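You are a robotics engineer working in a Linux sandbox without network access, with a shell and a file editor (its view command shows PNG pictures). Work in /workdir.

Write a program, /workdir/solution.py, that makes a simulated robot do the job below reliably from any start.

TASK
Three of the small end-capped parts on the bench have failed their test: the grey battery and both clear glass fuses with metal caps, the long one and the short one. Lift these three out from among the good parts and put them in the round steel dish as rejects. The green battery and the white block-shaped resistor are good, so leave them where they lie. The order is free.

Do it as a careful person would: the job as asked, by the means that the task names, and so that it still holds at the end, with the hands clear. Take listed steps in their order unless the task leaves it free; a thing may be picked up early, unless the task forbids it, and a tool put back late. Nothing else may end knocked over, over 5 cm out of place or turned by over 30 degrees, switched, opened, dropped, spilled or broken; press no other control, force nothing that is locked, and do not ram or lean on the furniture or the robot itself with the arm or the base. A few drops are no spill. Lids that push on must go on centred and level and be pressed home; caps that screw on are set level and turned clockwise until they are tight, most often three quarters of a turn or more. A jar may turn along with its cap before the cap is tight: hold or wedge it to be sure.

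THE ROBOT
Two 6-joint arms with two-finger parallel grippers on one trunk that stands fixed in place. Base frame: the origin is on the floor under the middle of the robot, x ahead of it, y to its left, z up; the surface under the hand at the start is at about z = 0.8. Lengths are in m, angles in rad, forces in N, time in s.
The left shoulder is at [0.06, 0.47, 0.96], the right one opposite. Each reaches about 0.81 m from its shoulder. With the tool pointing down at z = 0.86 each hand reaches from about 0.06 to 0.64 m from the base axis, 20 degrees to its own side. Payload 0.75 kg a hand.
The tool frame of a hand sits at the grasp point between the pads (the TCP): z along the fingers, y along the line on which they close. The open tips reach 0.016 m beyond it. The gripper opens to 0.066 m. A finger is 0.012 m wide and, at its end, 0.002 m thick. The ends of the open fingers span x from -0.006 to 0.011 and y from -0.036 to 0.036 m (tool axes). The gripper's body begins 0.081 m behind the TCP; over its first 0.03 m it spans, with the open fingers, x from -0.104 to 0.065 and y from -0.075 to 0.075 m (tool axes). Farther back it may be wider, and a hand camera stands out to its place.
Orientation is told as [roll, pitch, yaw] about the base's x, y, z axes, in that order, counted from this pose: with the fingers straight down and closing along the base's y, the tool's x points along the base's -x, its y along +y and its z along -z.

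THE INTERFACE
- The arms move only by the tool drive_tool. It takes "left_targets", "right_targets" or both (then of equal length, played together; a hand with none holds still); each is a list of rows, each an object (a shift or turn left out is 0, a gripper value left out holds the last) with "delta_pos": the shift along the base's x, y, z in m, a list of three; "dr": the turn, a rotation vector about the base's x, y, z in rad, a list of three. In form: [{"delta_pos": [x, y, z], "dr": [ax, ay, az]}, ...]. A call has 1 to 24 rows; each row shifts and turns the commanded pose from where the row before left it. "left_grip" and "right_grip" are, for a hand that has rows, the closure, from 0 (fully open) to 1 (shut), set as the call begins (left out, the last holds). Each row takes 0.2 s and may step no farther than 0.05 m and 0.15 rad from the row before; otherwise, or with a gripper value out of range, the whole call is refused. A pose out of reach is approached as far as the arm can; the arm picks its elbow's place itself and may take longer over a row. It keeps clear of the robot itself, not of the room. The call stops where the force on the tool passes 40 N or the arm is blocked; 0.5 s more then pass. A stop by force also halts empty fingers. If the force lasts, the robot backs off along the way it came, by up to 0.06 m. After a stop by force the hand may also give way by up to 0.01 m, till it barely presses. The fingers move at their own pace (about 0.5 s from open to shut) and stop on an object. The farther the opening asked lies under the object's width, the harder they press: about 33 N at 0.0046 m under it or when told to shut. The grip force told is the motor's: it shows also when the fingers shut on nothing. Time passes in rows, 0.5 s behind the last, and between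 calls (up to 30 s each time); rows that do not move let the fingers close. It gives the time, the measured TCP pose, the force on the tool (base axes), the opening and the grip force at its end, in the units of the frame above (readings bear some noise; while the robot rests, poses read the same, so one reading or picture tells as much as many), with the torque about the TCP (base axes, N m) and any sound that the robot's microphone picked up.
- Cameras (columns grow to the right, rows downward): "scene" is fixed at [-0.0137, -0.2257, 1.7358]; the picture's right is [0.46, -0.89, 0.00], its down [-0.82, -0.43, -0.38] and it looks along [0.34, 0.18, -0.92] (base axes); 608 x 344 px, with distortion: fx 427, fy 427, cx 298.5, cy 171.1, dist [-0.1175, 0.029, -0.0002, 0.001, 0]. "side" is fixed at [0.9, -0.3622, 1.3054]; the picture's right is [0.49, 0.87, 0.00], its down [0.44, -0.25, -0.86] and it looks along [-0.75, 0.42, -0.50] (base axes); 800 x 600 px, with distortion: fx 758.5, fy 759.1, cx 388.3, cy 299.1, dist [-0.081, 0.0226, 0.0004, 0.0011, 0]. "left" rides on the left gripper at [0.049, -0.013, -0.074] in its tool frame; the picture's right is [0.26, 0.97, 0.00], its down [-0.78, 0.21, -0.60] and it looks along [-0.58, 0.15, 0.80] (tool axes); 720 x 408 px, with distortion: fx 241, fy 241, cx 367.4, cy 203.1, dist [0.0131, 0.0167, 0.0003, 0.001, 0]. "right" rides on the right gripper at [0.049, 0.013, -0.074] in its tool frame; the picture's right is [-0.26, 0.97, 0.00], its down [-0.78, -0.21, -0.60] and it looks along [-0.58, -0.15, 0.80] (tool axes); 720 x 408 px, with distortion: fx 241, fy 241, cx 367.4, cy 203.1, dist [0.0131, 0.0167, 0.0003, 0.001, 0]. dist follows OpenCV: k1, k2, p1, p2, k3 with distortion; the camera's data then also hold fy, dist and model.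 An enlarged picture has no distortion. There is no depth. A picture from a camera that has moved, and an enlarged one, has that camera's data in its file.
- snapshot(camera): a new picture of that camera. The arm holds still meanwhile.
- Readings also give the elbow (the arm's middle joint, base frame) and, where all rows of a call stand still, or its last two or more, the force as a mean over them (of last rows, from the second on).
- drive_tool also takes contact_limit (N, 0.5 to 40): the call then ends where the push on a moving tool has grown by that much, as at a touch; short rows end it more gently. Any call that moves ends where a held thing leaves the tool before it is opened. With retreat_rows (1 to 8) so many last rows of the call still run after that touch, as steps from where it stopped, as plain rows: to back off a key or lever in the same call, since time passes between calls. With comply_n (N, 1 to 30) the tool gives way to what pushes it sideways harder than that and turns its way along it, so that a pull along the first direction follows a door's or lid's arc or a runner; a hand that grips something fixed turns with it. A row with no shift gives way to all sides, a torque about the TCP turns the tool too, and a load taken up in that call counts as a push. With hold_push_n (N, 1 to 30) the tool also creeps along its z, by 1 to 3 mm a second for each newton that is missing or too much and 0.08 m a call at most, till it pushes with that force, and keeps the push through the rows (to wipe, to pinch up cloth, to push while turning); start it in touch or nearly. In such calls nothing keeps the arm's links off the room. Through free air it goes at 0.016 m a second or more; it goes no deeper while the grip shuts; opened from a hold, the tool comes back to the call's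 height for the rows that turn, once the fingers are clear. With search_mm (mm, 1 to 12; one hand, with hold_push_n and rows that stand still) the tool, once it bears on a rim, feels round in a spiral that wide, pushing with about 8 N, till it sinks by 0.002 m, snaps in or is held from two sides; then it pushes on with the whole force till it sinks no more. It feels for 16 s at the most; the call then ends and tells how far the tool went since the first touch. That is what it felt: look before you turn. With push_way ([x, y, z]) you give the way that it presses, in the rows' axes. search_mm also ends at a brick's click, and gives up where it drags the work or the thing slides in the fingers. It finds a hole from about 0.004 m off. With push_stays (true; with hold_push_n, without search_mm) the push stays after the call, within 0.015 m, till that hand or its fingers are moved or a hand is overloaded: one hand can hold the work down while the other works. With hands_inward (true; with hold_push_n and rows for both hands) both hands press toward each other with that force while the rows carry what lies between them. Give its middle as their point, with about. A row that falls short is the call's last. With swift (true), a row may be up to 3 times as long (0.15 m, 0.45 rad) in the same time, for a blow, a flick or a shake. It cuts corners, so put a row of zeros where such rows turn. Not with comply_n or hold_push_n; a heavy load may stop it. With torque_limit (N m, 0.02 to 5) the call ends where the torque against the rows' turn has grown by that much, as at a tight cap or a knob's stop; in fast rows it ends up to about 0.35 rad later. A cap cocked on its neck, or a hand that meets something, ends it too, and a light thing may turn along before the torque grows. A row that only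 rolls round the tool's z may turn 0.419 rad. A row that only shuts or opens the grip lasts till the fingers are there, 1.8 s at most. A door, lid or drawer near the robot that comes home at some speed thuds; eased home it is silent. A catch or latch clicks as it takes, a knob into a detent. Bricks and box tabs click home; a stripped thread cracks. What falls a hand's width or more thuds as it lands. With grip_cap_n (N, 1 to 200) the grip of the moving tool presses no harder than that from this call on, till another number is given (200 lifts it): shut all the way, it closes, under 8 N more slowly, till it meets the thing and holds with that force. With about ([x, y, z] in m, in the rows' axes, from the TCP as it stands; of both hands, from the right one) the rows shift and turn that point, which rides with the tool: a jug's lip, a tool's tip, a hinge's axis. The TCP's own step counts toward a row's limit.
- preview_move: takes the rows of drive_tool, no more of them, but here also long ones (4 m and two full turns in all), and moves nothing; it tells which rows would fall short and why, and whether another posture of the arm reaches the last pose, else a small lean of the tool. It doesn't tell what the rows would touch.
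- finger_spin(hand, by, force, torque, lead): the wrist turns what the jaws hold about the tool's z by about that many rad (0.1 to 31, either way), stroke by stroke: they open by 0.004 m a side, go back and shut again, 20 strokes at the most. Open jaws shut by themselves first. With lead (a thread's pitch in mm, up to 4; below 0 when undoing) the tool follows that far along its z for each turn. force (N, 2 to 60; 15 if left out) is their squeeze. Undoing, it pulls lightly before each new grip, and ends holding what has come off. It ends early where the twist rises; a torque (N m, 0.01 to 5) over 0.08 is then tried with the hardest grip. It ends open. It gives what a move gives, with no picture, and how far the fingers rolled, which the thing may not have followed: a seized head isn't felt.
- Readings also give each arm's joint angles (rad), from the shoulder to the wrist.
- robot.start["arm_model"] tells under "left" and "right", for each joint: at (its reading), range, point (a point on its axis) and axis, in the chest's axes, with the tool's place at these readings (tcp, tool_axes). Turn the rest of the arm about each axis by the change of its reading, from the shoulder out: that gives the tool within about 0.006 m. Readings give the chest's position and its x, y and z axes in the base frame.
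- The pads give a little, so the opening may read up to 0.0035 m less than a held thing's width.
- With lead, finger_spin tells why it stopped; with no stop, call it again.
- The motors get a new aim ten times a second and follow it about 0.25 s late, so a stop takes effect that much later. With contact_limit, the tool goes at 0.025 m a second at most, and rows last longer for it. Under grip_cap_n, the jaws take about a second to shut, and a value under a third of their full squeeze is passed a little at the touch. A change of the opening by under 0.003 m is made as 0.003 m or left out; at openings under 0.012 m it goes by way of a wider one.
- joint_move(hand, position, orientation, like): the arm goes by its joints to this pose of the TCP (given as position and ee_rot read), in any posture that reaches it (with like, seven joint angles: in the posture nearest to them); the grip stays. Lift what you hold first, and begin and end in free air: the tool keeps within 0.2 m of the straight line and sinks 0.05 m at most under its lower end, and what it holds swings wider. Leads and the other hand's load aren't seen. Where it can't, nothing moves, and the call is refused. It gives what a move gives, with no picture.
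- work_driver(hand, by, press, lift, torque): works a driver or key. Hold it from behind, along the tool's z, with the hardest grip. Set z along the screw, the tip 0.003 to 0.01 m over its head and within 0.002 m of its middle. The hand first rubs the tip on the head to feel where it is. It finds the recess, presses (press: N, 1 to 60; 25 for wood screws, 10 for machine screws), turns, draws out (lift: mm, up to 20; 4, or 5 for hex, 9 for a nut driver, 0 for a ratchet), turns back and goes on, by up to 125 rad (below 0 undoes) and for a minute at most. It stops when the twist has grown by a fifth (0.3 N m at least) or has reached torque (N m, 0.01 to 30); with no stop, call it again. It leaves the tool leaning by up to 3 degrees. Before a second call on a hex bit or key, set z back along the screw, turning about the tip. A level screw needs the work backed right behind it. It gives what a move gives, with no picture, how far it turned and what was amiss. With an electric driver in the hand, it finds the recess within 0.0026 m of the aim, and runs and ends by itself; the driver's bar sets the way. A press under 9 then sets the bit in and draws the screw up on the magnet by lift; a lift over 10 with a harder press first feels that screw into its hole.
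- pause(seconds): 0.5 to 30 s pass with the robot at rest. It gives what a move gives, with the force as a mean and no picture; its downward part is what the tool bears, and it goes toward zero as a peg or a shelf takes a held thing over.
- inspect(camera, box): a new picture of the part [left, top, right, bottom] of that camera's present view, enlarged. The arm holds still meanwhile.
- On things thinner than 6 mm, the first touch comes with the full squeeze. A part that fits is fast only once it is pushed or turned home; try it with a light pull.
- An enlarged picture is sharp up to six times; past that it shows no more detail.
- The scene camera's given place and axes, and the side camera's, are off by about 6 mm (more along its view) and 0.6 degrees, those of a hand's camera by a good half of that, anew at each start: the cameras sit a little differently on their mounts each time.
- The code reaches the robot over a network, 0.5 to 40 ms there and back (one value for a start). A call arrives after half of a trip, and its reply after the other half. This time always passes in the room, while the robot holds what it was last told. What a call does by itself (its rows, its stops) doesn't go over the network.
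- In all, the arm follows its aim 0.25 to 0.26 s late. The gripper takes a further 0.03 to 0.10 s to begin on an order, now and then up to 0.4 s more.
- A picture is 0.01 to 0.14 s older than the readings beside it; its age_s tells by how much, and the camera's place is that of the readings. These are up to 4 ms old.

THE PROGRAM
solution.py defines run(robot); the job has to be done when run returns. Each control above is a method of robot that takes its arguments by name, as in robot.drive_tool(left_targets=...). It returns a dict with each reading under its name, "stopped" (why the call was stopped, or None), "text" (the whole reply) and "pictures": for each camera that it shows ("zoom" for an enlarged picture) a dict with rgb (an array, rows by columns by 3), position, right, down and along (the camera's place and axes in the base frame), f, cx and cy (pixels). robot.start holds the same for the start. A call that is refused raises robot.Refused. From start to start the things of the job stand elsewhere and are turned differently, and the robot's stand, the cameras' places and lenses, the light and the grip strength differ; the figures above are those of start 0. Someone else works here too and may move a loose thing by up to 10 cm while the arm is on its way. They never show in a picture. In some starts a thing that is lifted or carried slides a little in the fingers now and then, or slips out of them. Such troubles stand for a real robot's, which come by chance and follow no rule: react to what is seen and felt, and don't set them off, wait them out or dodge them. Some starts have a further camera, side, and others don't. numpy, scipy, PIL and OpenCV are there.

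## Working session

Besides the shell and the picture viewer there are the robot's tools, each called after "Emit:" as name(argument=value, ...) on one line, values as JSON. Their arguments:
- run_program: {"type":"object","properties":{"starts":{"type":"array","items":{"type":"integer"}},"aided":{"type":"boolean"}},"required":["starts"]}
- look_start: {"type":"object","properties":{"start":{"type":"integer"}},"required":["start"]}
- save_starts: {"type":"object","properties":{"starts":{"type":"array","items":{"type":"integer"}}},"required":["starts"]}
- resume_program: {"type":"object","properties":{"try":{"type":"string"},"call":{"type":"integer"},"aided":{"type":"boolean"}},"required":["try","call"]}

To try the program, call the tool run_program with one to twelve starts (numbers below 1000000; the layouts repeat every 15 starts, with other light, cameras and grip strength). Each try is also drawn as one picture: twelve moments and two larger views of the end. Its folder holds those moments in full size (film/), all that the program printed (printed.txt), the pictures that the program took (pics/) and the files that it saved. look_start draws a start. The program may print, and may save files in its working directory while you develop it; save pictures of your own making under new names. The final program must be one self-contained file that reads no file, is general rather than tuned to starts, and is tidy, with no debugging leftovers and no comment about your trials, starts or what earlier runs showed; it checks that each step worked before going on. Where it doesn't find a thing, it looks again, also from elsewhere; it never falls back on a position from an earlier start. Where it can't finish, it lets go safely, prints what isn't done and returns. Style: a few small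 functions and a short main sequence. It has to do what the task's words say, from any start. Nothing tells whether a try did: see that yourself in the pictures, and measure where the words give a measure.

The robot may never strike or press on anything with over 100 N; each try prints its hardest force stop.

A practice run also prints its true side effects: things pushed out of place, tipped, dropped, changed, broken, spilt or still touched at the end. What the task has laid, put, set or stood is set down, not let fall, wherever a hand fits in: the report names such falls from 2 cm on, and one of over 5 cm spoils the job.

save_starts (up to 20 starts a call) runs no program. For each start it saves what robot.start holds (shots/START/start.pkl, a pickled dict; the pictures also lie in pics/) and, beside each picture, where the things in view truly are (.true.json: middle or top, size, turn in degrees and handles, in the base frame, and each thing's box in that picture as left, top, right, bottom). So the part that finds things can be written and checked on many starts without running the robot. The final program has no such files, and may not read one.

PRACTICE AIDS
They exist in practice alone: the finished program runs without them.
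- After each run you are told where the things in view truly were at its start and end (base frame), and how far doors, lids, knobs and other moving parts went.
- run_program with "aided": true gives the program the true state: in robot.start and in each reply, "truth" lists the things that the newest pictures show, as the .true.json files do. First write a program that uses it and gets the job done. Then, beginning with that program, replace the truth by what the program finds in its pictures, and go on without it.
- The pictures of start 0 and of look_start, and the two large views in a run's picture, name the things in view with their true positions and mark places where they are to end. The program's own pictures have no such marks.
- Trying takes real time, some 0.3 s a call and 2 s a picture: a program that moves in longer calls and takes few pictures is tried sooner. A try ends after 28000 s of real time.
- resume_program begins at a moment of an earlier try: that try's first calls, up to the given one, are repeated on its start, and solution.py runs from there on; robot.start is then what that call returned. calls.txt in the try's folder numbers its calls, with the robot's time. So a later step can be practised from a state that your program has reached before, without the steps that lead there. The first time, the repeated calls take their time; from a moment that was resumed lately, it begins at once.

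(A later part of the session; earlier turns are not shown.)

```bash
cd /workdir && cmp solution.py final_v3.py && echo same && wc -l solution.py && cat solution.py | head -360
```

```text
same
694 solution.py
"""Put the grey battery and the two glass fuses into the steel dish.

The fixed camera finds the parts and the dish on the blue mat. A hand's camera then guides the
fingertips round one part at a time; the part is gripped, carried over and set down on the dish's floor.
"""
from collections import namedtuple
from contextlib import suppress
from functools import reduce

import cv2
import numpy as np
from scipy.spatial.transform import Rotation

Part = namedtuple("Part", "name length width cap")      # cap: length of a fuse's metal end
Sight = namedtuple("Sight", "xy yaw score")
Scene = namedtuple("Scene", "pictures dish")

REJECTS = (Part("grey battery", 0.050, 0.014, 0.0),
           Part("long fuse", 0.032, 0.006, 0.006),
           Part("short fuse", 0.020, 0.005, 0.005))

BENCH_Z = 0.800
BENCH_AREA = np.array([[0.14, -0.60], [0.66, 0.60]])
DISH_FLOOR_Z, DISH_FLOOR_RADIUS = 0.814, 0.054
DISH_RIM_Z, DISH_RIM_RADIUS = 0.842, 0.074
CARRY_Z, HOVER_Z, PARK_Z = DISH_RIM_Z + 0.018, BENCH_Z + 0.115, BENCH_Z + 0.23     # heights of the fingertips
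SEARCH_PLACES = np.array([(x, y) for y in np.linspace(0.45, -0.45, 6) for x in (0.28, 0.39, 0.5)])

CELL = 0.0008                           # pixel size of the top views
PART_SCORE, DISH_SCORE = 0.5, 0.4       # weakest matches that count as found
HIDDEN_DISH_SCORE = 0.23                # the same just above the dish, where the fingers hide most of its rim

TOOL_DOWN = np.diag([-1.0, 1.0, -1.0])
FINGERTIP = np.array([0.004, 0.0, 0.016])   # midway between the fingers' ends, in the tool frame
MAX_OPENING, GRIP_FORCE, MAX_PUSH, MAX_FORCE = 0.066, 18, 24, 31
WRIST_REACH, HAND_LENGTH = 0.557, 0.216     # from the shoulder with the elbow still bent; from wrist to fingertips
MAX_LEAN, STRETCHED_ELBOW = np.radians(27), 0.55
MAX_ROUNDS = 18


class Mishap(Exception):
    """A step did not work; the next round starts from a fresh look at the bench."""


# ---------------------------------------------------------------- pictures

def camera_axes(picture):
    return np.array([picture["right"], picture["down"], picture["along"]])


def project(picture, points):
    """Pixel positions of points given in the base frame."""
    local = np.float32(points - np.float32(picture["position"])) @ np.float32(camera_axes(picture).T)
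    depth = np.maximum(local[..., 2], 1e-3)
    x, y = local[..., 0] / depth, local[..., 1] / depth
    k1, k2 = picture.get("dist", (0, 0))[:2]
    r2 = np.minimum(x * x + y * y, 4.0)
    gain = 1 + r2 * (k1 + r2 * k2)
    return np.stack([picture["cx"] + picture["f"] * gain * x,
                     picture["cy"] + picture.get("fy", picture["f"]) * gain * y], -1).astype(np.float32)


def grid(area, step, z):
    """Points at height z over an area given by two corners; rows run along x, columns along y."""
    xs, ys = (np.arange(low, high, step) for low, high in zip(*area))
    return np.stack(np.broadcast_arrays(xs[:, None], ys[None], z), -1).astype(np.float32)


def around(xy, radius):
    return np.array([xy - radius, xy + radius])


def snapshot(robot, camera):
    return robot.snapshot(camera=camera)["pictures"][camera]


def enlarged(robot, camera, box):
    return robot.inspect(camera=camera, box=[int(edge) for edge in box])["pictures"]["zoom"]


def close_ups(robot, camera, area, tiles):
    """Enlarged pictures of those of the view's tiles by tiles pieces that show some of the area."""
    whole = snapshot(robot, camera)
    size = np.array(whole["rgb"].shape[1::-1])
    uv = project(whole, grid(area, 0.02, BENCH_Z)).reshape(-1, 2)
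    pictures = []
    for tile in np.ndindex(tiles, tiles):
        low = np.maximum(size * tile / tiles - 4, 0)
        high = np.minimum(size * np.add(tile, 1) / tiles + 4, size)
        if ((uv > low) & (uv < high)).all(1).any():
            pictures.append(enlarged(robot, camera, [*low, *high]))
    return pictures


def ramp(values, zero, one):
    return np.clip((values - zero) / (one - zero), 0, 1).astype(np.float32)


def disc(width):
    return cv2.getStructuringElement(cv2.MORPH_ELLIPSE, (int(width / CELL) | 1,) * 2)


def hollows(values, width):
    """Depth of all hollows narrower than the width."""
    return cv2.morphologyEx(values, cv2.MORPH_BLACKHAT, disc(width))


def colour_layers(picture):
    """Per pixel: blueness, brightness against the picture's mat, tint towards green or red, and raw brightness."""
    logs = np.log(cv2.GaussianBlur(picture["rgb"].astype(np.float32), (0, 0), 0.8) + 8)
    red, green, blue = logs.transpose(2, 0, 1)
    blueness, tint = blue - red, green - (red + blue) / 2
    muted = (green > np.log(55)) & (abs(tint) < 0.08) & (blueness < 0.6)
    level = np.log(120)
    if muted.mean() > 0.02:
        level = np.median(green[muted & (blueness >= np.percentile(blueness[muted], 70) - 0.04)])
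    return np.dstack([blueness, green - level, tint, green]).astype(np.float32)


class TopView:
    """Pictures laid out on a level plane, with each cell judged by its colour."""

    def __init__(self, pictures, area, z):
        points = grid(area, CELL, z)
        self.xy = points[..., :2]
        layers = np.zeros((*points.shape[:2], 4), np.float32)
        inset = np.zeros(points.shape[:2], np.float32)
        for picture in pictures:
            uv = np.vstack([project(picture, band) for band in np.array_split(points, 10)])
            margin = np.minimum(uv, np.float32(picture["rgb"].shape[1::-1]) - 1 - uv).min(-1)
            take = margin > inset
            layers[take] = cv2.remap(colour_layers(picture), uv, None, cv2.INTER_LINEAR)[take]
            inset[take] = margin[take]
        self.blueness, self.light, tint, self.raw = cv2.split(layers)
        self.lit = (inset > 0) * ramp(self.light, -0.7, -0.45)       # 0 on the robot's black fingers
        self.plain = ramp(abs(tint), 0.18, 0.1)                      # neither green nor red
        muted = self.blueness[(self.lit * self.plain > 0.9) & (self.blueness < 0.6)]
        level = np.percentile(muted, 80) if muted.size else 0.2
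        self.mat = ((inset > 0) * self.plain * ramp(abs(self.blueness - level), 0.16, 0.1)
                    * ramp(self.light, -0.95, -0.7) * ramp(self.light, 0.65, 0.45))
        self.blueness += (level - self.blueness) * (1 - self.lit)    # the colour of dark cells tells nothing

    def best(self, scores):
        """Cell of the highest score."""
        return np.unravel_index(cv2.GaussianBlur(scores.astype(np.float32), (0, 0), 1.0).argmax(), scores.shape)


def sampler(layer, blur):
    """Function giving, for all cells at once, the layer's values at some offsets turned by a yaw."""
    pad, (rows, columns) = int(0.09 / CELL), layer.shape
    padded = np.pad(cv2.GaussianBlur(layer.astype(np.float32), (0, 0), blur / CELL), pad)

    def sample(offsets, yaw=0.0):
        turn = np.array([[np.cos(yaw), np.sin(yaw)], [-np.sin(yaw), np.cos(yaw)]])
        corners = pad + np.rint(np.array(offsets) @ turn / CELL).astype(int)
        return [padded[i:i + rows, j:j + columns] for i, j in corners]
    return sample


def least(layers):
    return reduce(np.minimum, layers)


def most(layers):
    return reduce(np.maximum, layers)


def mean(layers):
    return sum(layers) / len(layers)


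# ---------------------------------------------------------------- finding things

def battery_fit(view, part):
    """Cells that may belong to the battery, and a function telling how well a whole one fits at a yaw.

    It is a grey patch on the blue mat; the resistor, of much the same size, is white and has leads.
    """
    end, side = part.length / 2, part.width / 2
    contrast = hollows(view.blueness, part.width + 0.012) + 0.1 * hollows(-view.light, 0.005)
    grey = ramp(contrast, 0.035, 0.1) * view.lit * view.plain
    greys, bright = sampler(grey, 0.0013), sampler(hollows(-np.maximum(view.light, -0.2), 0.026), 0.002)
    no_wire = sampler(ramp(cv2.dilate(hollows(-view.light, 0.004), disc(0.012)), 0.12, 0.05) * view.lit, 0.001)
    body = [(x, y) for x in np.linspace(0.003 - end, end - 0.003, 4) for y in (0.003 - side, side - 0.003)]
    leads = [(sign * (end + 0.014), 0) for sign in (-1, 1)]

    def fit(yaw):
        values = greys(body, yaw)
        resistor = 1 - most(no_wire(leads, yaw)) + ramp(mean(bright(body, yaw)), 0.55, 0.85)
        return 0.7 * least(values) + 0.3 * mean(values) - resistor
    return grey, fit


def fuse_fit(view, part):
    """The same for a fuse: two bright caps with clear glass between them and nothing beyond them."""
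    end = part.length / 2
    metal = hollows(view.blueness, part.width + 0.012) + 0.25 * hollows(-view.light, 0.011)
    metal *= ramp(view.light, -0.5, -0.2) * view.plain
    metals = sampler(metal, 0.001)
    caps = [(sign * (end - part.cap / 2), 0) for sign in (-1, 1)]
    glass = [(share * (end - part.cap - 0.003), 0) for share in (-1, 0, 1)]
    beyond = [(x + np.sign(x) * 0.007 * np.cos(angle), 0.007 * np.sin(angle))
              for x, _ in caps for angle in np.radians(np.arange(-120, 121, 30))]

    def fit(yaw):
        weaker = least(metals(caps, yaw)) + 1e-3
        return (ramp(weaker, 0.05, 0.45) * ramp(most(metals(glass, yaw)) / weaker, 1.25, 0.75)
                * ramp(most(metals(beyond, yaw)) / weaker, 1.0, 0.3))
    return ramp(metal, 0.08, 0.32), fit


def find_part(view, part):
    """Best place and yaw where the part lies with free mat around it; a score of 1 is perfect."""
    end, side = part.length / 2, part.width / 2
    likeness, fit = (fuse_fit if part.cap else battery_fit)(view, part)
    alike, mat = sampler(likeness, 0.0013), sampler(view.mat, 0.0013)
    gap = 0.003 + 0.15 * part.width
    ring = [(x, sign * (side + gap)) for x in (0.003 - end, 0, end - 0.003) for sign in (-1, 1)]
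    ring += [(sign * (end + gap), y) for y in (-side / 2, side / 2) for sign in (-1, 1)]
    scores, yaws = np.full_like(view.mat, -9), np.zeros_like(view.mat)
    for yaw in np.radians(np.arange(0, 180, 6)):
        score = fit(yaw) - mean(alike(ring, yaw)) - ramp(mean(mat(ring, yaw)), 0.85, 0.15)
        yaws[score > scores] = yaw
        scores = np.maximum(scores, score)
    cell = view.best(scores)
    return Sight(view.xy[cell].astype(float), float(yaws[cell]), scores[cell])


def find_dish(view):
    """Circle with steel just inside it and mat just outside; the score is the share of the rim seen."""
    blueness, seen = sampler(view.blueness, 0.0015), sampler(view.lit * view.plain, 0.0015)
    mat = sampler(view.mat, 0.0015)
    edge = [(DISH_RIM_RADIUS + 0.005, 0), (DISH_RIM_RADIUS - 0.005, 0)]
    angles = np.linspace(0, 2 * np.pi, 60, endpoint=False)
    scores = np.zeros(view.mat.shape, np.float32)
    for angle in angles:
        outer, inner = blueness(edge, angle)
        rim = ramp(outer - inner, 0.03, 0.15) * least(seen(edge, angle))
        scores += (rim - 0.5 * mat([(DISH_FLOOR_RADIUS, 0)], angle)[0]) / len(angles)
    cell = view.best(scores)
    return Sight(view.xy[cell].astype(float), 0.0, scores[cell])


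def find_fingertips(picture, tip, axes, opening):
    """Where a hand's picture shows the point midway between its fingertips, near the read one."""
    light = colour_layers(picture)[..., 1]
    places = grid(around(np.zeros(2), 0.009), 0.0003, 0.0)

    def brightness(x, y):
        uv = project(picture, tip + (places + (x, y, 0)) @ axes.T)
        return np.minimum(cv2.remap(light, uv, None, cv2.INTER_LINEAR), -0.2)

    scores = 0
    for side in (-1, 1):
        face = side * opening / 2
        for x in (-0.004, 0, 0.004):
            scores += brightness(x, face - side * 0.0006) - brightness(x, face + side * 0.0006)
        for y in (0.0006, 0.0014):
            scores += brightness(0.0056, face + side * y) - brightness(0.0044, face + side * y)
    return tip + axes @ places[np.unravel_index(scores.argmax(), scores.shape)]


def whole_bench(pictures):
    return TopView(pictures, BENCH_AREA, BENCH_Z + 0.005)


def dish_floor(pictures, dish):
    return TopView(pictures, around(dish, DISH_FLOOR_RADIUS + 0.008), DISH_FLOOR_Z + 0.004)


def detail(values):
    """Cells with fine structure, which the dish's smooth floor lacks."""
    fine = abs(values - cv2.GaussianBlur(values, (0, 0), 0.002 / CELL))
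    return cv2.GaussianBlur(fine, (0, 0), 0.0015 / CELL) > 0.035


def something_new_in_dish(before, after):
    old, new = (dish_floor(scene.pictures, after.dish) for scene in (before, after))
    inside = np.linalg.norm(new.xy - after.dish, axis=-1) < DISH_FLOOR_RADIUS + 0.008
    return (detail(new.raw - old.raw) & inside).sum() * CELL ** 2 > 3e-5


def clearance(free):
    """Distance of each cell from the nearest one that is not free."""
    return cv2.distanceTransform(np.pad(free, 1).astype(np.uint8), cv2.DIST_L2, 5)[1:-1, 1:-1] * CELL


# ---------------------------------------------------------------- moving

def heading(way):
    return np.arctan2(way[1], way[0])


def direction(angle):
    return np.array([np.cos(angle), np.sin(angle)])


class Arm:
    """One arm, steered by its readings because its soft joints do not stop where they are told."""

    def __init__(self, robot, side):
        self.robot, self.side, self.reading = robot, side, robot.start
        shoulder = np.add(robot.start["chest position"], robot.start["arm_model"][side]["point"][1])
        self.shoulder, self.shoulder_z = shoulder[:2], shoulder[2]
        self.tip_in_camera = None
        self.load = None                # the part that the fingers are shut on, and where it lay

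    def read(self, name):
        return np.array(self.reading[f"{self.side}_{name}"])

    @property
    def axes(self):
        return Rotation.from_euler("xyz", self.read("ee_rot")).as_matrix() @ TOOL_DOWN

    @property
    def tip(self):
        return self.read("position") + self.axes @ FINGERTIP

    @property
    def push(self):
        return self.read("wrist_force")[2]

    @property
    def holding(self):
        return self.load is not None and self.read("opening") > 0.002

    def bearing(self, xy):
        return heading(xy - self.shoulder)

    def lean(self, xy, z=CARRY_Z):
        """How far the tool has to lean outward for the fingertips to reach this place."""
        upright = np.sqrt(WRIST_REACH ** 2 - (z + HAND_LENGTH - self.shoulder_z) ** 2)
        return np.arcsin(np.clip((np.linalg.norm(xy - self.shoulder, axis=-1) - upright) / HAND_LENGTH, 0, 0.6))

    def axes_at(self, xy, z, yaw):
        """Tool axes for this place, with the fingers closing across the yaw.

        Of the two ways round, the one that twists the wrist less is taken; in doubt, the hand stays as it is.
        """
        bearing = self.bearing(xy)
        easiest = 0.8 * bearing + 0.2 * self.read("ee_rot")[2]
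        yaw = easiest + (yaw - easiest + np.pi / 2) % np.pi - np.pi / 2
        lean = Rotation.from_rotvec(self.lean(xy, z) * np.array([np.sin(bearing), -np.cos(bearing), 0]))
        return (lean * Rotation.from_euler("z", yaw)).as_matrix() @ TOOL_DOWN

    def drive(self, shift=(0, 0, 0), turn=(0, 0, 0), speed=0.05, **options):
        rows = int(np.clip(np.ceil(max(np.linalg.norm(shift) / (0.2 * speed), np.linalg.norm(turn) / 0.13)), 1, 24))
        row = {"delta_pos": (np.array(shift) / rows).tolist(), "dr": (np.array(turn) / rows).tolist()}
        self.reading = self.robot.drive_tool(**{f"{self.side}_targets": [row] * rows}, **options)
        if self.reading["stopped"]:
            raise Mishap(f"{self.side} arm: {self.reading['stopped']}")

    def open_to(self, opening):
        self.drive(**{f"{self.side}_grip": 1 - opening / MAX_OPENING}, grip_cap_n=GRIP_FORCE)

    def step_to(self, tip, axes, speed):
        shift = np.array(tip) - axes @ FINGERTIP - self.read("position")
        self.drive(shift, Rotation.from_matrix(axes @ self.axes.T).as_rotvec(), speed)

    def move_to(self, xy, z, yaw, within=0.003, speed=0.05, tries=4):
```

```bash
cd /workdir && sed -n 361,700p solution.py
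```

```text
        for _ in range(tries):
            self.step_to([*xy, z], self.axes_at(xy, z, yaw), speed)
            if np.linalg.norm(self.tip - [*xy, z]) < within:
                return
        if np.linalg.norm(self.tip - [*xy, z]) > within + 0.02:
            raise Mishap(f"the {self.side} arm does not get to its place")

    def rise_to(self, z):
        """Go up to at least this height; the joints' friction swallows the first part of the way."""
        xy, axes = self.tip[:2], self.axes
        for _ in range(8):
            if self.tip[2] > z - 0.004:
                return
            self.step_to([*xy, z + 0.002], axes, 0.06)
        raise Mishap(f"the {self.side} arm does not rise")

    def touch_down(self, xy, yaw, surface):
        """Sink in short steps until the hand meets something, then ease off; tells whether that was the surface."""
        axes = self.axes_at(xy, surface, yaw)
        surface += abs(axes[2, 1]) * self.read("opening") / 2       # leaning, one finger lands before the other
        frictions, pending = [], 0.0        # pushes read while sinking freely; way commanded but not made
        for _ in range(30):
            height = self.tip[2]
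            step = 0.005 if height > surface + 0.011 else 0.003
            aim = self.tip[:2] if pending else (xy + self.tip[:2]) / 2
            self.step_to([*aim, height - step], axes, 0.025)
            sunk, extra = height - self.tip[2], self.push - max(np.median(frictions or 8), 4)
            if sunk > 0.4 * step and extra < 6:
                frictions, pending = frictions + [self.push], 0.0
            elif self.push > 2:
                pending += max(step - sunk, 0.0005)
            landed = self.tip[2] < surface + 0.007 and pending > (0 if extra > 4 else 0.008)
            strained = self.push > MAX_PUSH or np.linalg.norm(self.read("wrist_force")) > MAX_FORCE
            if landed or strained or pending > 0.03 or self.tip[2] < surface - 0.012:
                break
        self.ease_off(pending)
        return surface - 0.012 < self.tip[2] < surface + 0.008

    def ease_off(self, pending):
        """Take the push off the surface without lifting, so that the fingers can slide on it."""
        height = self.tip[2]
        for rise in (pending + 0.002, 0.003, 0.003, 0.003):
            if self.push > 1 and self.tip[2] < height + 0.0004:
                self.drive((0, 0, rise))

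    def lift_slightly(self):
        height = self.tip[2]
        for _ in range(5):
            if self.tip[2] < height + 0.001:
                self.drive((0, 0, 0.003))

    def bend_elbow(self):
        """Draw the hand in by the joints: from full stretch, a straight move can fold the elbow the wrong way."""
        self.rise_to(HOVER_Z)
        xy = self.tip[:2] + 0.15 * (self.shoulder - self.tip[:2])
        like = self.read("joint angles") + (0, -0.5, 0, 1.0, 0, -0.4, 0)
        with suppress(self.robot.Refused):
            self.reading = self.robot.joint_move(hand=self.side, position=[*xy.tolist(), PARK_Z], like=like.tolist(),
                                                 orientation=[0, 0, float(self.read("ee_rot")[2])])

    def park(self):
        """Go out to the side, clear of the fixed camera's view."""
        xy = np.array([0.3, self.shoulder[1] * 1.3])
        if self.read("joint angles")[3] < STRETCHED_ELBOW:
            self.bend_elbow()
        if np.linalg.norm(self.tip[:2] - xy) > 0.05:
            self.rise_to(CARRY_Z + 0.03)
            self.move_to(xy, PARK_Z, 0.0, within=0.04, speed=0.2)

    def find_own_fingertips(self):
        """Learn where the fingertips are for the hand's camera, which sits a little differently each time."""
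        self.open_to(0.03)
        self.drive()
        picture = snapshot(self.robot, self.side)
        seen = find_fingertips(picture, self.tip, self.axes, self.read("opening"))
        self.tip_in_camera = camera_axes(picture) @ (seen - picture["position"])

    def look(self, xy, radius, z):
        """Top view from the hand's camera, shifted so that the fingertips it shows lie where they are read."""
        picture = dict(snapshot(self.robot, self.side))
        picture["position"] = self.tip - self.tip_in_camera @ camera_axes(picture)
        return TopView([picture], around(xy, radius), z)


# ---------------------------------------------------------------- picking and placing

def sight_from_hand(arm, part, xy, radius):
    """The part as the hand's camera shows it, if it lies within the radius."""
    sight = find_part(arm.look(xy, radius + part.length / 2 + 0.02, BENCH_Z + part.width / 2), part)
    return sight if sight.score > PART_SCORE and np.linalg.norm(sight.xy - xy) < radius else None


def come_in_under_rim(arm, part, sight, dish, height):
    """Reach a part right beside the dish, whose rim hides it and is in the way of the widening fingers.

    The hand looks along the rim from farther out, sinks there and comes in level, easing the dish aside if need be.
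    """
    angle = heading(sight.xy - dish)
    outward = direction(angle)
    arm.move_to(sight.xy + 0.03 * outward, HOVER_Z, angle + np.pi / 2, within=0.03, speed=0.17)
    arm.move_to(sight.xy + 0.03 * outward, CARRY_Z + 0.015, angle + np.pi / 2)
    sight = sight_from_hand(arm, part, sight.xy, 0.04)
    if sight is None:
        raise Mishap(f"the {part.name} is not beside the dish")
    arm.open_to(part.width + 0.02)
    for out, z in (0.03, CARRY_Z), (0.03, height + 0.004), (-0.014, height + 0.004):
        arm.move_to(sight.xy + out * outward, z, sight.yaw, speed=0.04, tries=3)
    return sight


def line_up(arm, part, sight, dish):
    """Come down over the part in stages, looking each time, until it lies right under the open fingers."""
    lowest = BENCH_Z + part.width + 0.01
    heights = (lowest,) * 3
    beside_dish = np.linalg.norm(sight.xy - dish) < DISH_RIM_RADIUS + 0.044
    arm.open_to(MAX_OPENING)
    if beside_dish:
        sight = come_in_under_rim(arm, part, sight, dish, lowest)
    else:
        arm.move_to(sight.xy, HOVER_Z, sight.yaw, within=0.03, speed=0.17)
        heights = (CARRY_Z + 0.015, CARRY_Z + 0.015, lowest + 0.02, *heights)
    for height in heights:
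        arm.move_to(sight.xy, height, sight.yaw, tries=3)
        seen = sight_from_hand(arm, part, sight.xy, 0.06 if height > CARRY_Z else 0.02)
        if not (seen or beside_dish):
            raise Mishap(f"the {part.name} is not where it was seen")
        sight = seen or sight
        if arm.read("opening") > part.width + 0.03:
            arm.open_to(part.width + 0.018)
        if height == lowest and np.linalg.norm(sight.xy - arm.tip[:2]) < 0.003:
            break
    if np.linalg.norm(sight.xy - arm.tip[:2]) > 0.006:
        raise Mishap(f"the fingers do not line up with the {part.name}")
    return sight


def grip(arm, part, sight):
    """Shut the fingers on the part; where they stall early, as on the bench's edge, try again a little higher."""
    for _ in range(3):
        arm.load = part, sight
        arm.open_to(0.0)
        arm.drive()
        excess = arm.read("opening") - part.width
        if arm.holding and abs(excess) < 0.004:
            return
        arm.open_to(part.width + 0.018)
        arm.load = None
        if excess < 0:
            break
        arm.lift_slightly()
    raise Mishap(f"the fingers missed the {part.name}")


def pick_up(arm, part, sight, dish):
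    """Grip the part with the fingertips resting lightly on the bench, and lift it."""
    sight = line_up(arm, part, sight, dish)
    if not arm.touch_down(sight.xy, sight.yaw, BENCH_Z):
        raise Mishap(f"the fingers do not get down beside the {part.name}")
    between = sight_from_hand(arm, part, sight.xy, 0.03)
    if between and np.linalg.norm(between.xy - arm.tip[:2]) > 0.004 + 0.15 * part.length:
        raise Mishap(f"the {part.name} is not between the fingers")
    grip(arm, part, sight)
    arm.rise_to(CARRY_Z)


def carry_to(arm, part, xy, yaw):
    """Carry the part just clear of the dish's rim, setting the height right again before the last stretch."""
    height = CARRY_Z + part.length / 2 * np.sin(arm.lean(xy))
    way = xy - arm.tip[:2]
    if np.linalg.norm(way) > 0.17:
        arm.move_to(xy - 0.12 * way / np.linalg.norm(way), height, yaw, within=0.04, speed=0.11)
    arm.move_to(xy, height, yaw, within=0.008, speed=0.1)
    if not arm.holding:
        raise Mishap(f"the {part.name} slipped out")


def set_down(arm, part, xy, yaw, surface):
    """Bring the held part over its place, lower it until it rests, let go and draw the fingers up."""
    carry_to(arm, part, xy, yaw)
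    resting = surface + part.length / 2 * np.sin(arm.lean(xy, surface))
    arm.move_to(xy, resting + 0.014, yaw, within=0.005, tries=2)
    arm.touch_down(xy, yaw, resting)
    if arm.tip[2] > resting + 0.018:
        raise Mishap(f"something is in the way under the {part.name}")
    arm.open_to(part.width + 0.014)
    arm.load = None
    arm.rise_to(CARRY_Z)


def carry_over_dish(arm, part, dish):
    """Bring the part over the dish's near half; gives the dish's centre as the hand's camera shows it from there."""
    for _ in range(4):
        bearing = arm.bearing(dish)
        carry_to(arm, part, dish - 0.025 * direction(bearing), bearing)
        sight = find_dish(arm.look(dish, 0.15, DISH_RIM_Z))
        if sight.score < HIDDEN_DISH_SCORE:
            break
        if np.linalg.norm(sight.xy - dish) < 0.02:
            return sight.xy
        dish = sight.xy
    raise Mishap("the dish is not where it was seen")


def clear_hands(arms):
    """Lay a part that is still held back where it came from, and take both arms out of the way."""
    for arm in arms:
        if arm.holding:
            part, origin = arm.load
            arm.rise_to(max(arm.tip[2] + 0.01, CARRY_Z))
            set_down(arm, part, origin.xy, origin.yaw, BENCH_Z)
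        arm.load = None
        arm.park()


# ---------------------------------------------------------------- planning

def spot_in_dish(arm, part, scene):
    """Offset from the dish's centre of the roomiest place for the part on its floor."""
    view = dish_floor(scene.pictures, scene.dish)
    off_centre = np.linalg.norm(view.xy - scene.dish, axis=-1)
    free = ~detail(view.raw) & (off_centre < DISH_FLOOR_RADIUS)
    along = [(x, 0) for x in np.linspace(-part.length / 2, part.length / 2, 5)]
    room = least(sampler(clearance(free), 0.001)(along, arm.bearing(scene.dish)))
    worth = np.minimum(room, 0.022) - 0.03 * arm.lean(view.xy) - 0.05 * off_centre - (off_centre > 0.033)
    return view.xy[view.best(worth)] - scene.dish


def relay_spot(scene, giver, taker):
    """Free place on the mat where one hand can leave a part for the other."""
    bench = whole_bench(scene.pictures)
    room = np.minimum(clearance(bench.mat > 0.3), 0.055)
    worth = room - 0.03 * giver.lean(bench.xy) - 0.1 * taker.lean(bench.xy) - 0.02 * abs(bench.xy[..., 1])
    worth -= np.maximum(giver.lean(bench.xy), taker.lean(bench.xy)) > MAX_LEAN
    return bench.xy[bench.best(worth)]


def choose_arms(arms, sight, dish):
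    """The arm that picks the part up and the one that puts it in the dish; the same one where it can."""
    def effort(pair):
        picker, placer = pair
        across = abs(np.sin(sight.yaw - picker.bearing(sight.xy)))
        leans = np.array([picker.lean(sight.xy, BENCH_Z), placer.lean(dish)])
        return leans @ (1 + 4 * across, 0.5) + 0.6 * (picker is not placer) + 9 * (leans > MAX_LEAN).sum()
    return min(((picker, placer) for picker in arms for placer in arms), key=effort)


def search(arms, guess, find, z, enough, dish=None):
    """Look for a thing with the hands' cameras: at the best guess, along the dish's rim, then all over the bench."""
    round_dish = [] if dish is None else [(dish + 0.125 * direction(angle), angle + np.pi / 2)
                                          for angle in np.radians(np.arange(-180, 180, 45))]
    guess = np.clip(guess, SEARCH_PLACES.min(0), SEARCH_PLACES.max(0))
    for xy, yaw in (guess, 0.0), *round_dish, *((xy, 0.0) for xy in SEARCH_PLACES):
        arm, other = sorted(arms, key=lambda arm: np.linalg.norm(xy - arm.shoulder))
        if arm.lean(xy) < MAX_LEAN:
            other.park()
            arm.open_to(MAX_OPENING)
            arm.move_to(xy, HOVER_Z, yaw, within=0.03, speed=0.17)
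            sight = find(arm.look(xy, 0.16, z))
            if sight.score > enough:
                clear_hands(arms)
                return sight
    return None


# ---------------------------------------------------------------- the job

def survey(robot, arms):
    """The bench and the dish, seen with both arms out of the way."""
    clear_hands(arms)
    for arm in arms:
        if arm.tip_in_camera is None:
            arm.find_own_fingertips()
    pictures = close_ups(robot, "scene", BENCH_AREA, 4)
    dish = find_dish(TopView(pictures, BENCH_AREA, DISH_RIM_Z))
    if dish.score < DISH_SCORE:
        dish = search(arms, dish.xy, find_dish, DISH_RIM_Z, DISH_SCORE)
    return Scene(pictures, dish.xy) if dish else None


def next_reject(arms, scene, order, placed):
    """The first reject that lies on the bench, and where; those that are missing are searched for."""
    bench = whole_bench(scene.pictures)
    sights = {part: find_part(bench, part) for part in order}
    for part, sight in sights.items():
        if sight.score > PART_SCORE:
            return part, sight
    for part in (part for part in order if part not in placed):
        sight = search(arms, sights[part].xy, lambda view: find_part(view, part), BENCH_Z + part.width / 2,
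                       PART_SCORE, scene.dish)
        if sight:
            return part, sight
    return None, None


def move_part(arms, scene, part, sight):
    """Take the part to the dish, or into the reach of the hand that can."""
    picker, placer = choose_arms(arms, sight, scene.dish)
    if picker is placer:
        offset = spot_in_dish(picker, part, scene)
        pick_up(picker, part, sight, scene.dish)
        xy = carry_over_dish(picker, part, scene.dish) + offset
        set_down(picker, part, xy, picker.bearing(xy), DISH_FLOOR_Z)
    else:
        xy = relay_spot(scene, picker, placer)
        pick_up(picker, part, sight, scene.dish)
        set_down(picker, part, xy, 0.0, BENCH_Z)


def run(robot):
    arms = [Arm(robot, side) for side in ("left", "right")]
    placed, moves = set(), dict.fromkeys(REJECTS, 0)
    scene = part = None
    for round_ in range(MAX_ROUNDS + 1):
        try:
            before, scene = scene, survey(robot, arms)
            if scene is None:
                break
            if part and something_new_in_dish(before, scene):
                placed.add(part)
            part, sight = next_reject(arms, scene, sorted(REJECTS, key=lambda part: moves[part] // 3), placed)
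            placed.discard(part)
            if part is None or round_ == MAX_ROUNDS:
                break
            moves[part] += 1
            move_part(arms, scene, part, sight)
        except (Mishap, robot.Refused) as trouble:
            print(f"Looking again: {trouble}.")
    try:
        clear_hands(arms)
    except (Mishap, robot.Refused) as trouble:
        print(f"The hands are not clear: {trouble}.")
    missing = [part.name for part in REJECTS if part not in placed]
    print(f"Not done: not seen to arrive in the dish: {', '.join(missing)}." if missing
          else "The grey battery and both fuses lie in the dish.")
```

```bash
cd /workdir && ls | head -80; d=$(find . -type d -name "028_start145" | head -1); echo $d; ls $d; cat $d/printed.txt; sed -n 160,182p $d/calls.txt | cut -c1-330
```

```text
build.sh
collect.py
ds.py
ev.py
final_v1.py
final_v2.py
final_v3.py
mont.py
pics
rep.py
runs
see.py
shots
solution.py
src
src_v1
src_v2
src_v3
start0
t1.py
t10.py
t11.py
t12.py
t13.py
t14.py
t15.py
t16.py
t17.py
t18.py
t19.py
t2.py
t20.py
t21.py
t22.py
t23.py
t24.py
t25.py
t26.py
t27.py
t28.py
t29.py
t3.py
t30.py
t31.py
t32.py
t33.py
t4.py
t5.py
t6.py
t7.py
t8.py
t9.py
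truth.py
v
vis0.py
./runs/028_start145
calls.txt
film
film.png
pics
printed.txt
solution.py
Looking again: right arm: stopped in row 1 (right hand): the force on the tool passed its limit at 40 N (the readings are from after the stop); the commanded pose is now the measured one.
The grey battery and both fuses lie in the dish.
160 132.4 s snapshot
161 133.3 s drive_tool
162 134.1 s drive_tool
163 134.1 s snapshot
164 135.0 s drive_tool
165 135.8 s drive_tool
166 136.5 s drive_tool
167 137.2 s drive_tool
168 137.9 s drive_tool
169 138.6 s drive_tool
170 139.3 s drive_tool
171 140.1 s drive_tool
172 140.8 s drive_tool
173 140.8 s snapshot
174 142.2 s drive_tool
175 144.3 s drive_tool
176 145.4 s drive_tool
177 148.7 s drive_tool
178 148.7 s snapshot
179 148.7 s inspect
180 148.8 s inspect
181 148.8 s inspect
182 148.8 s inspect
```

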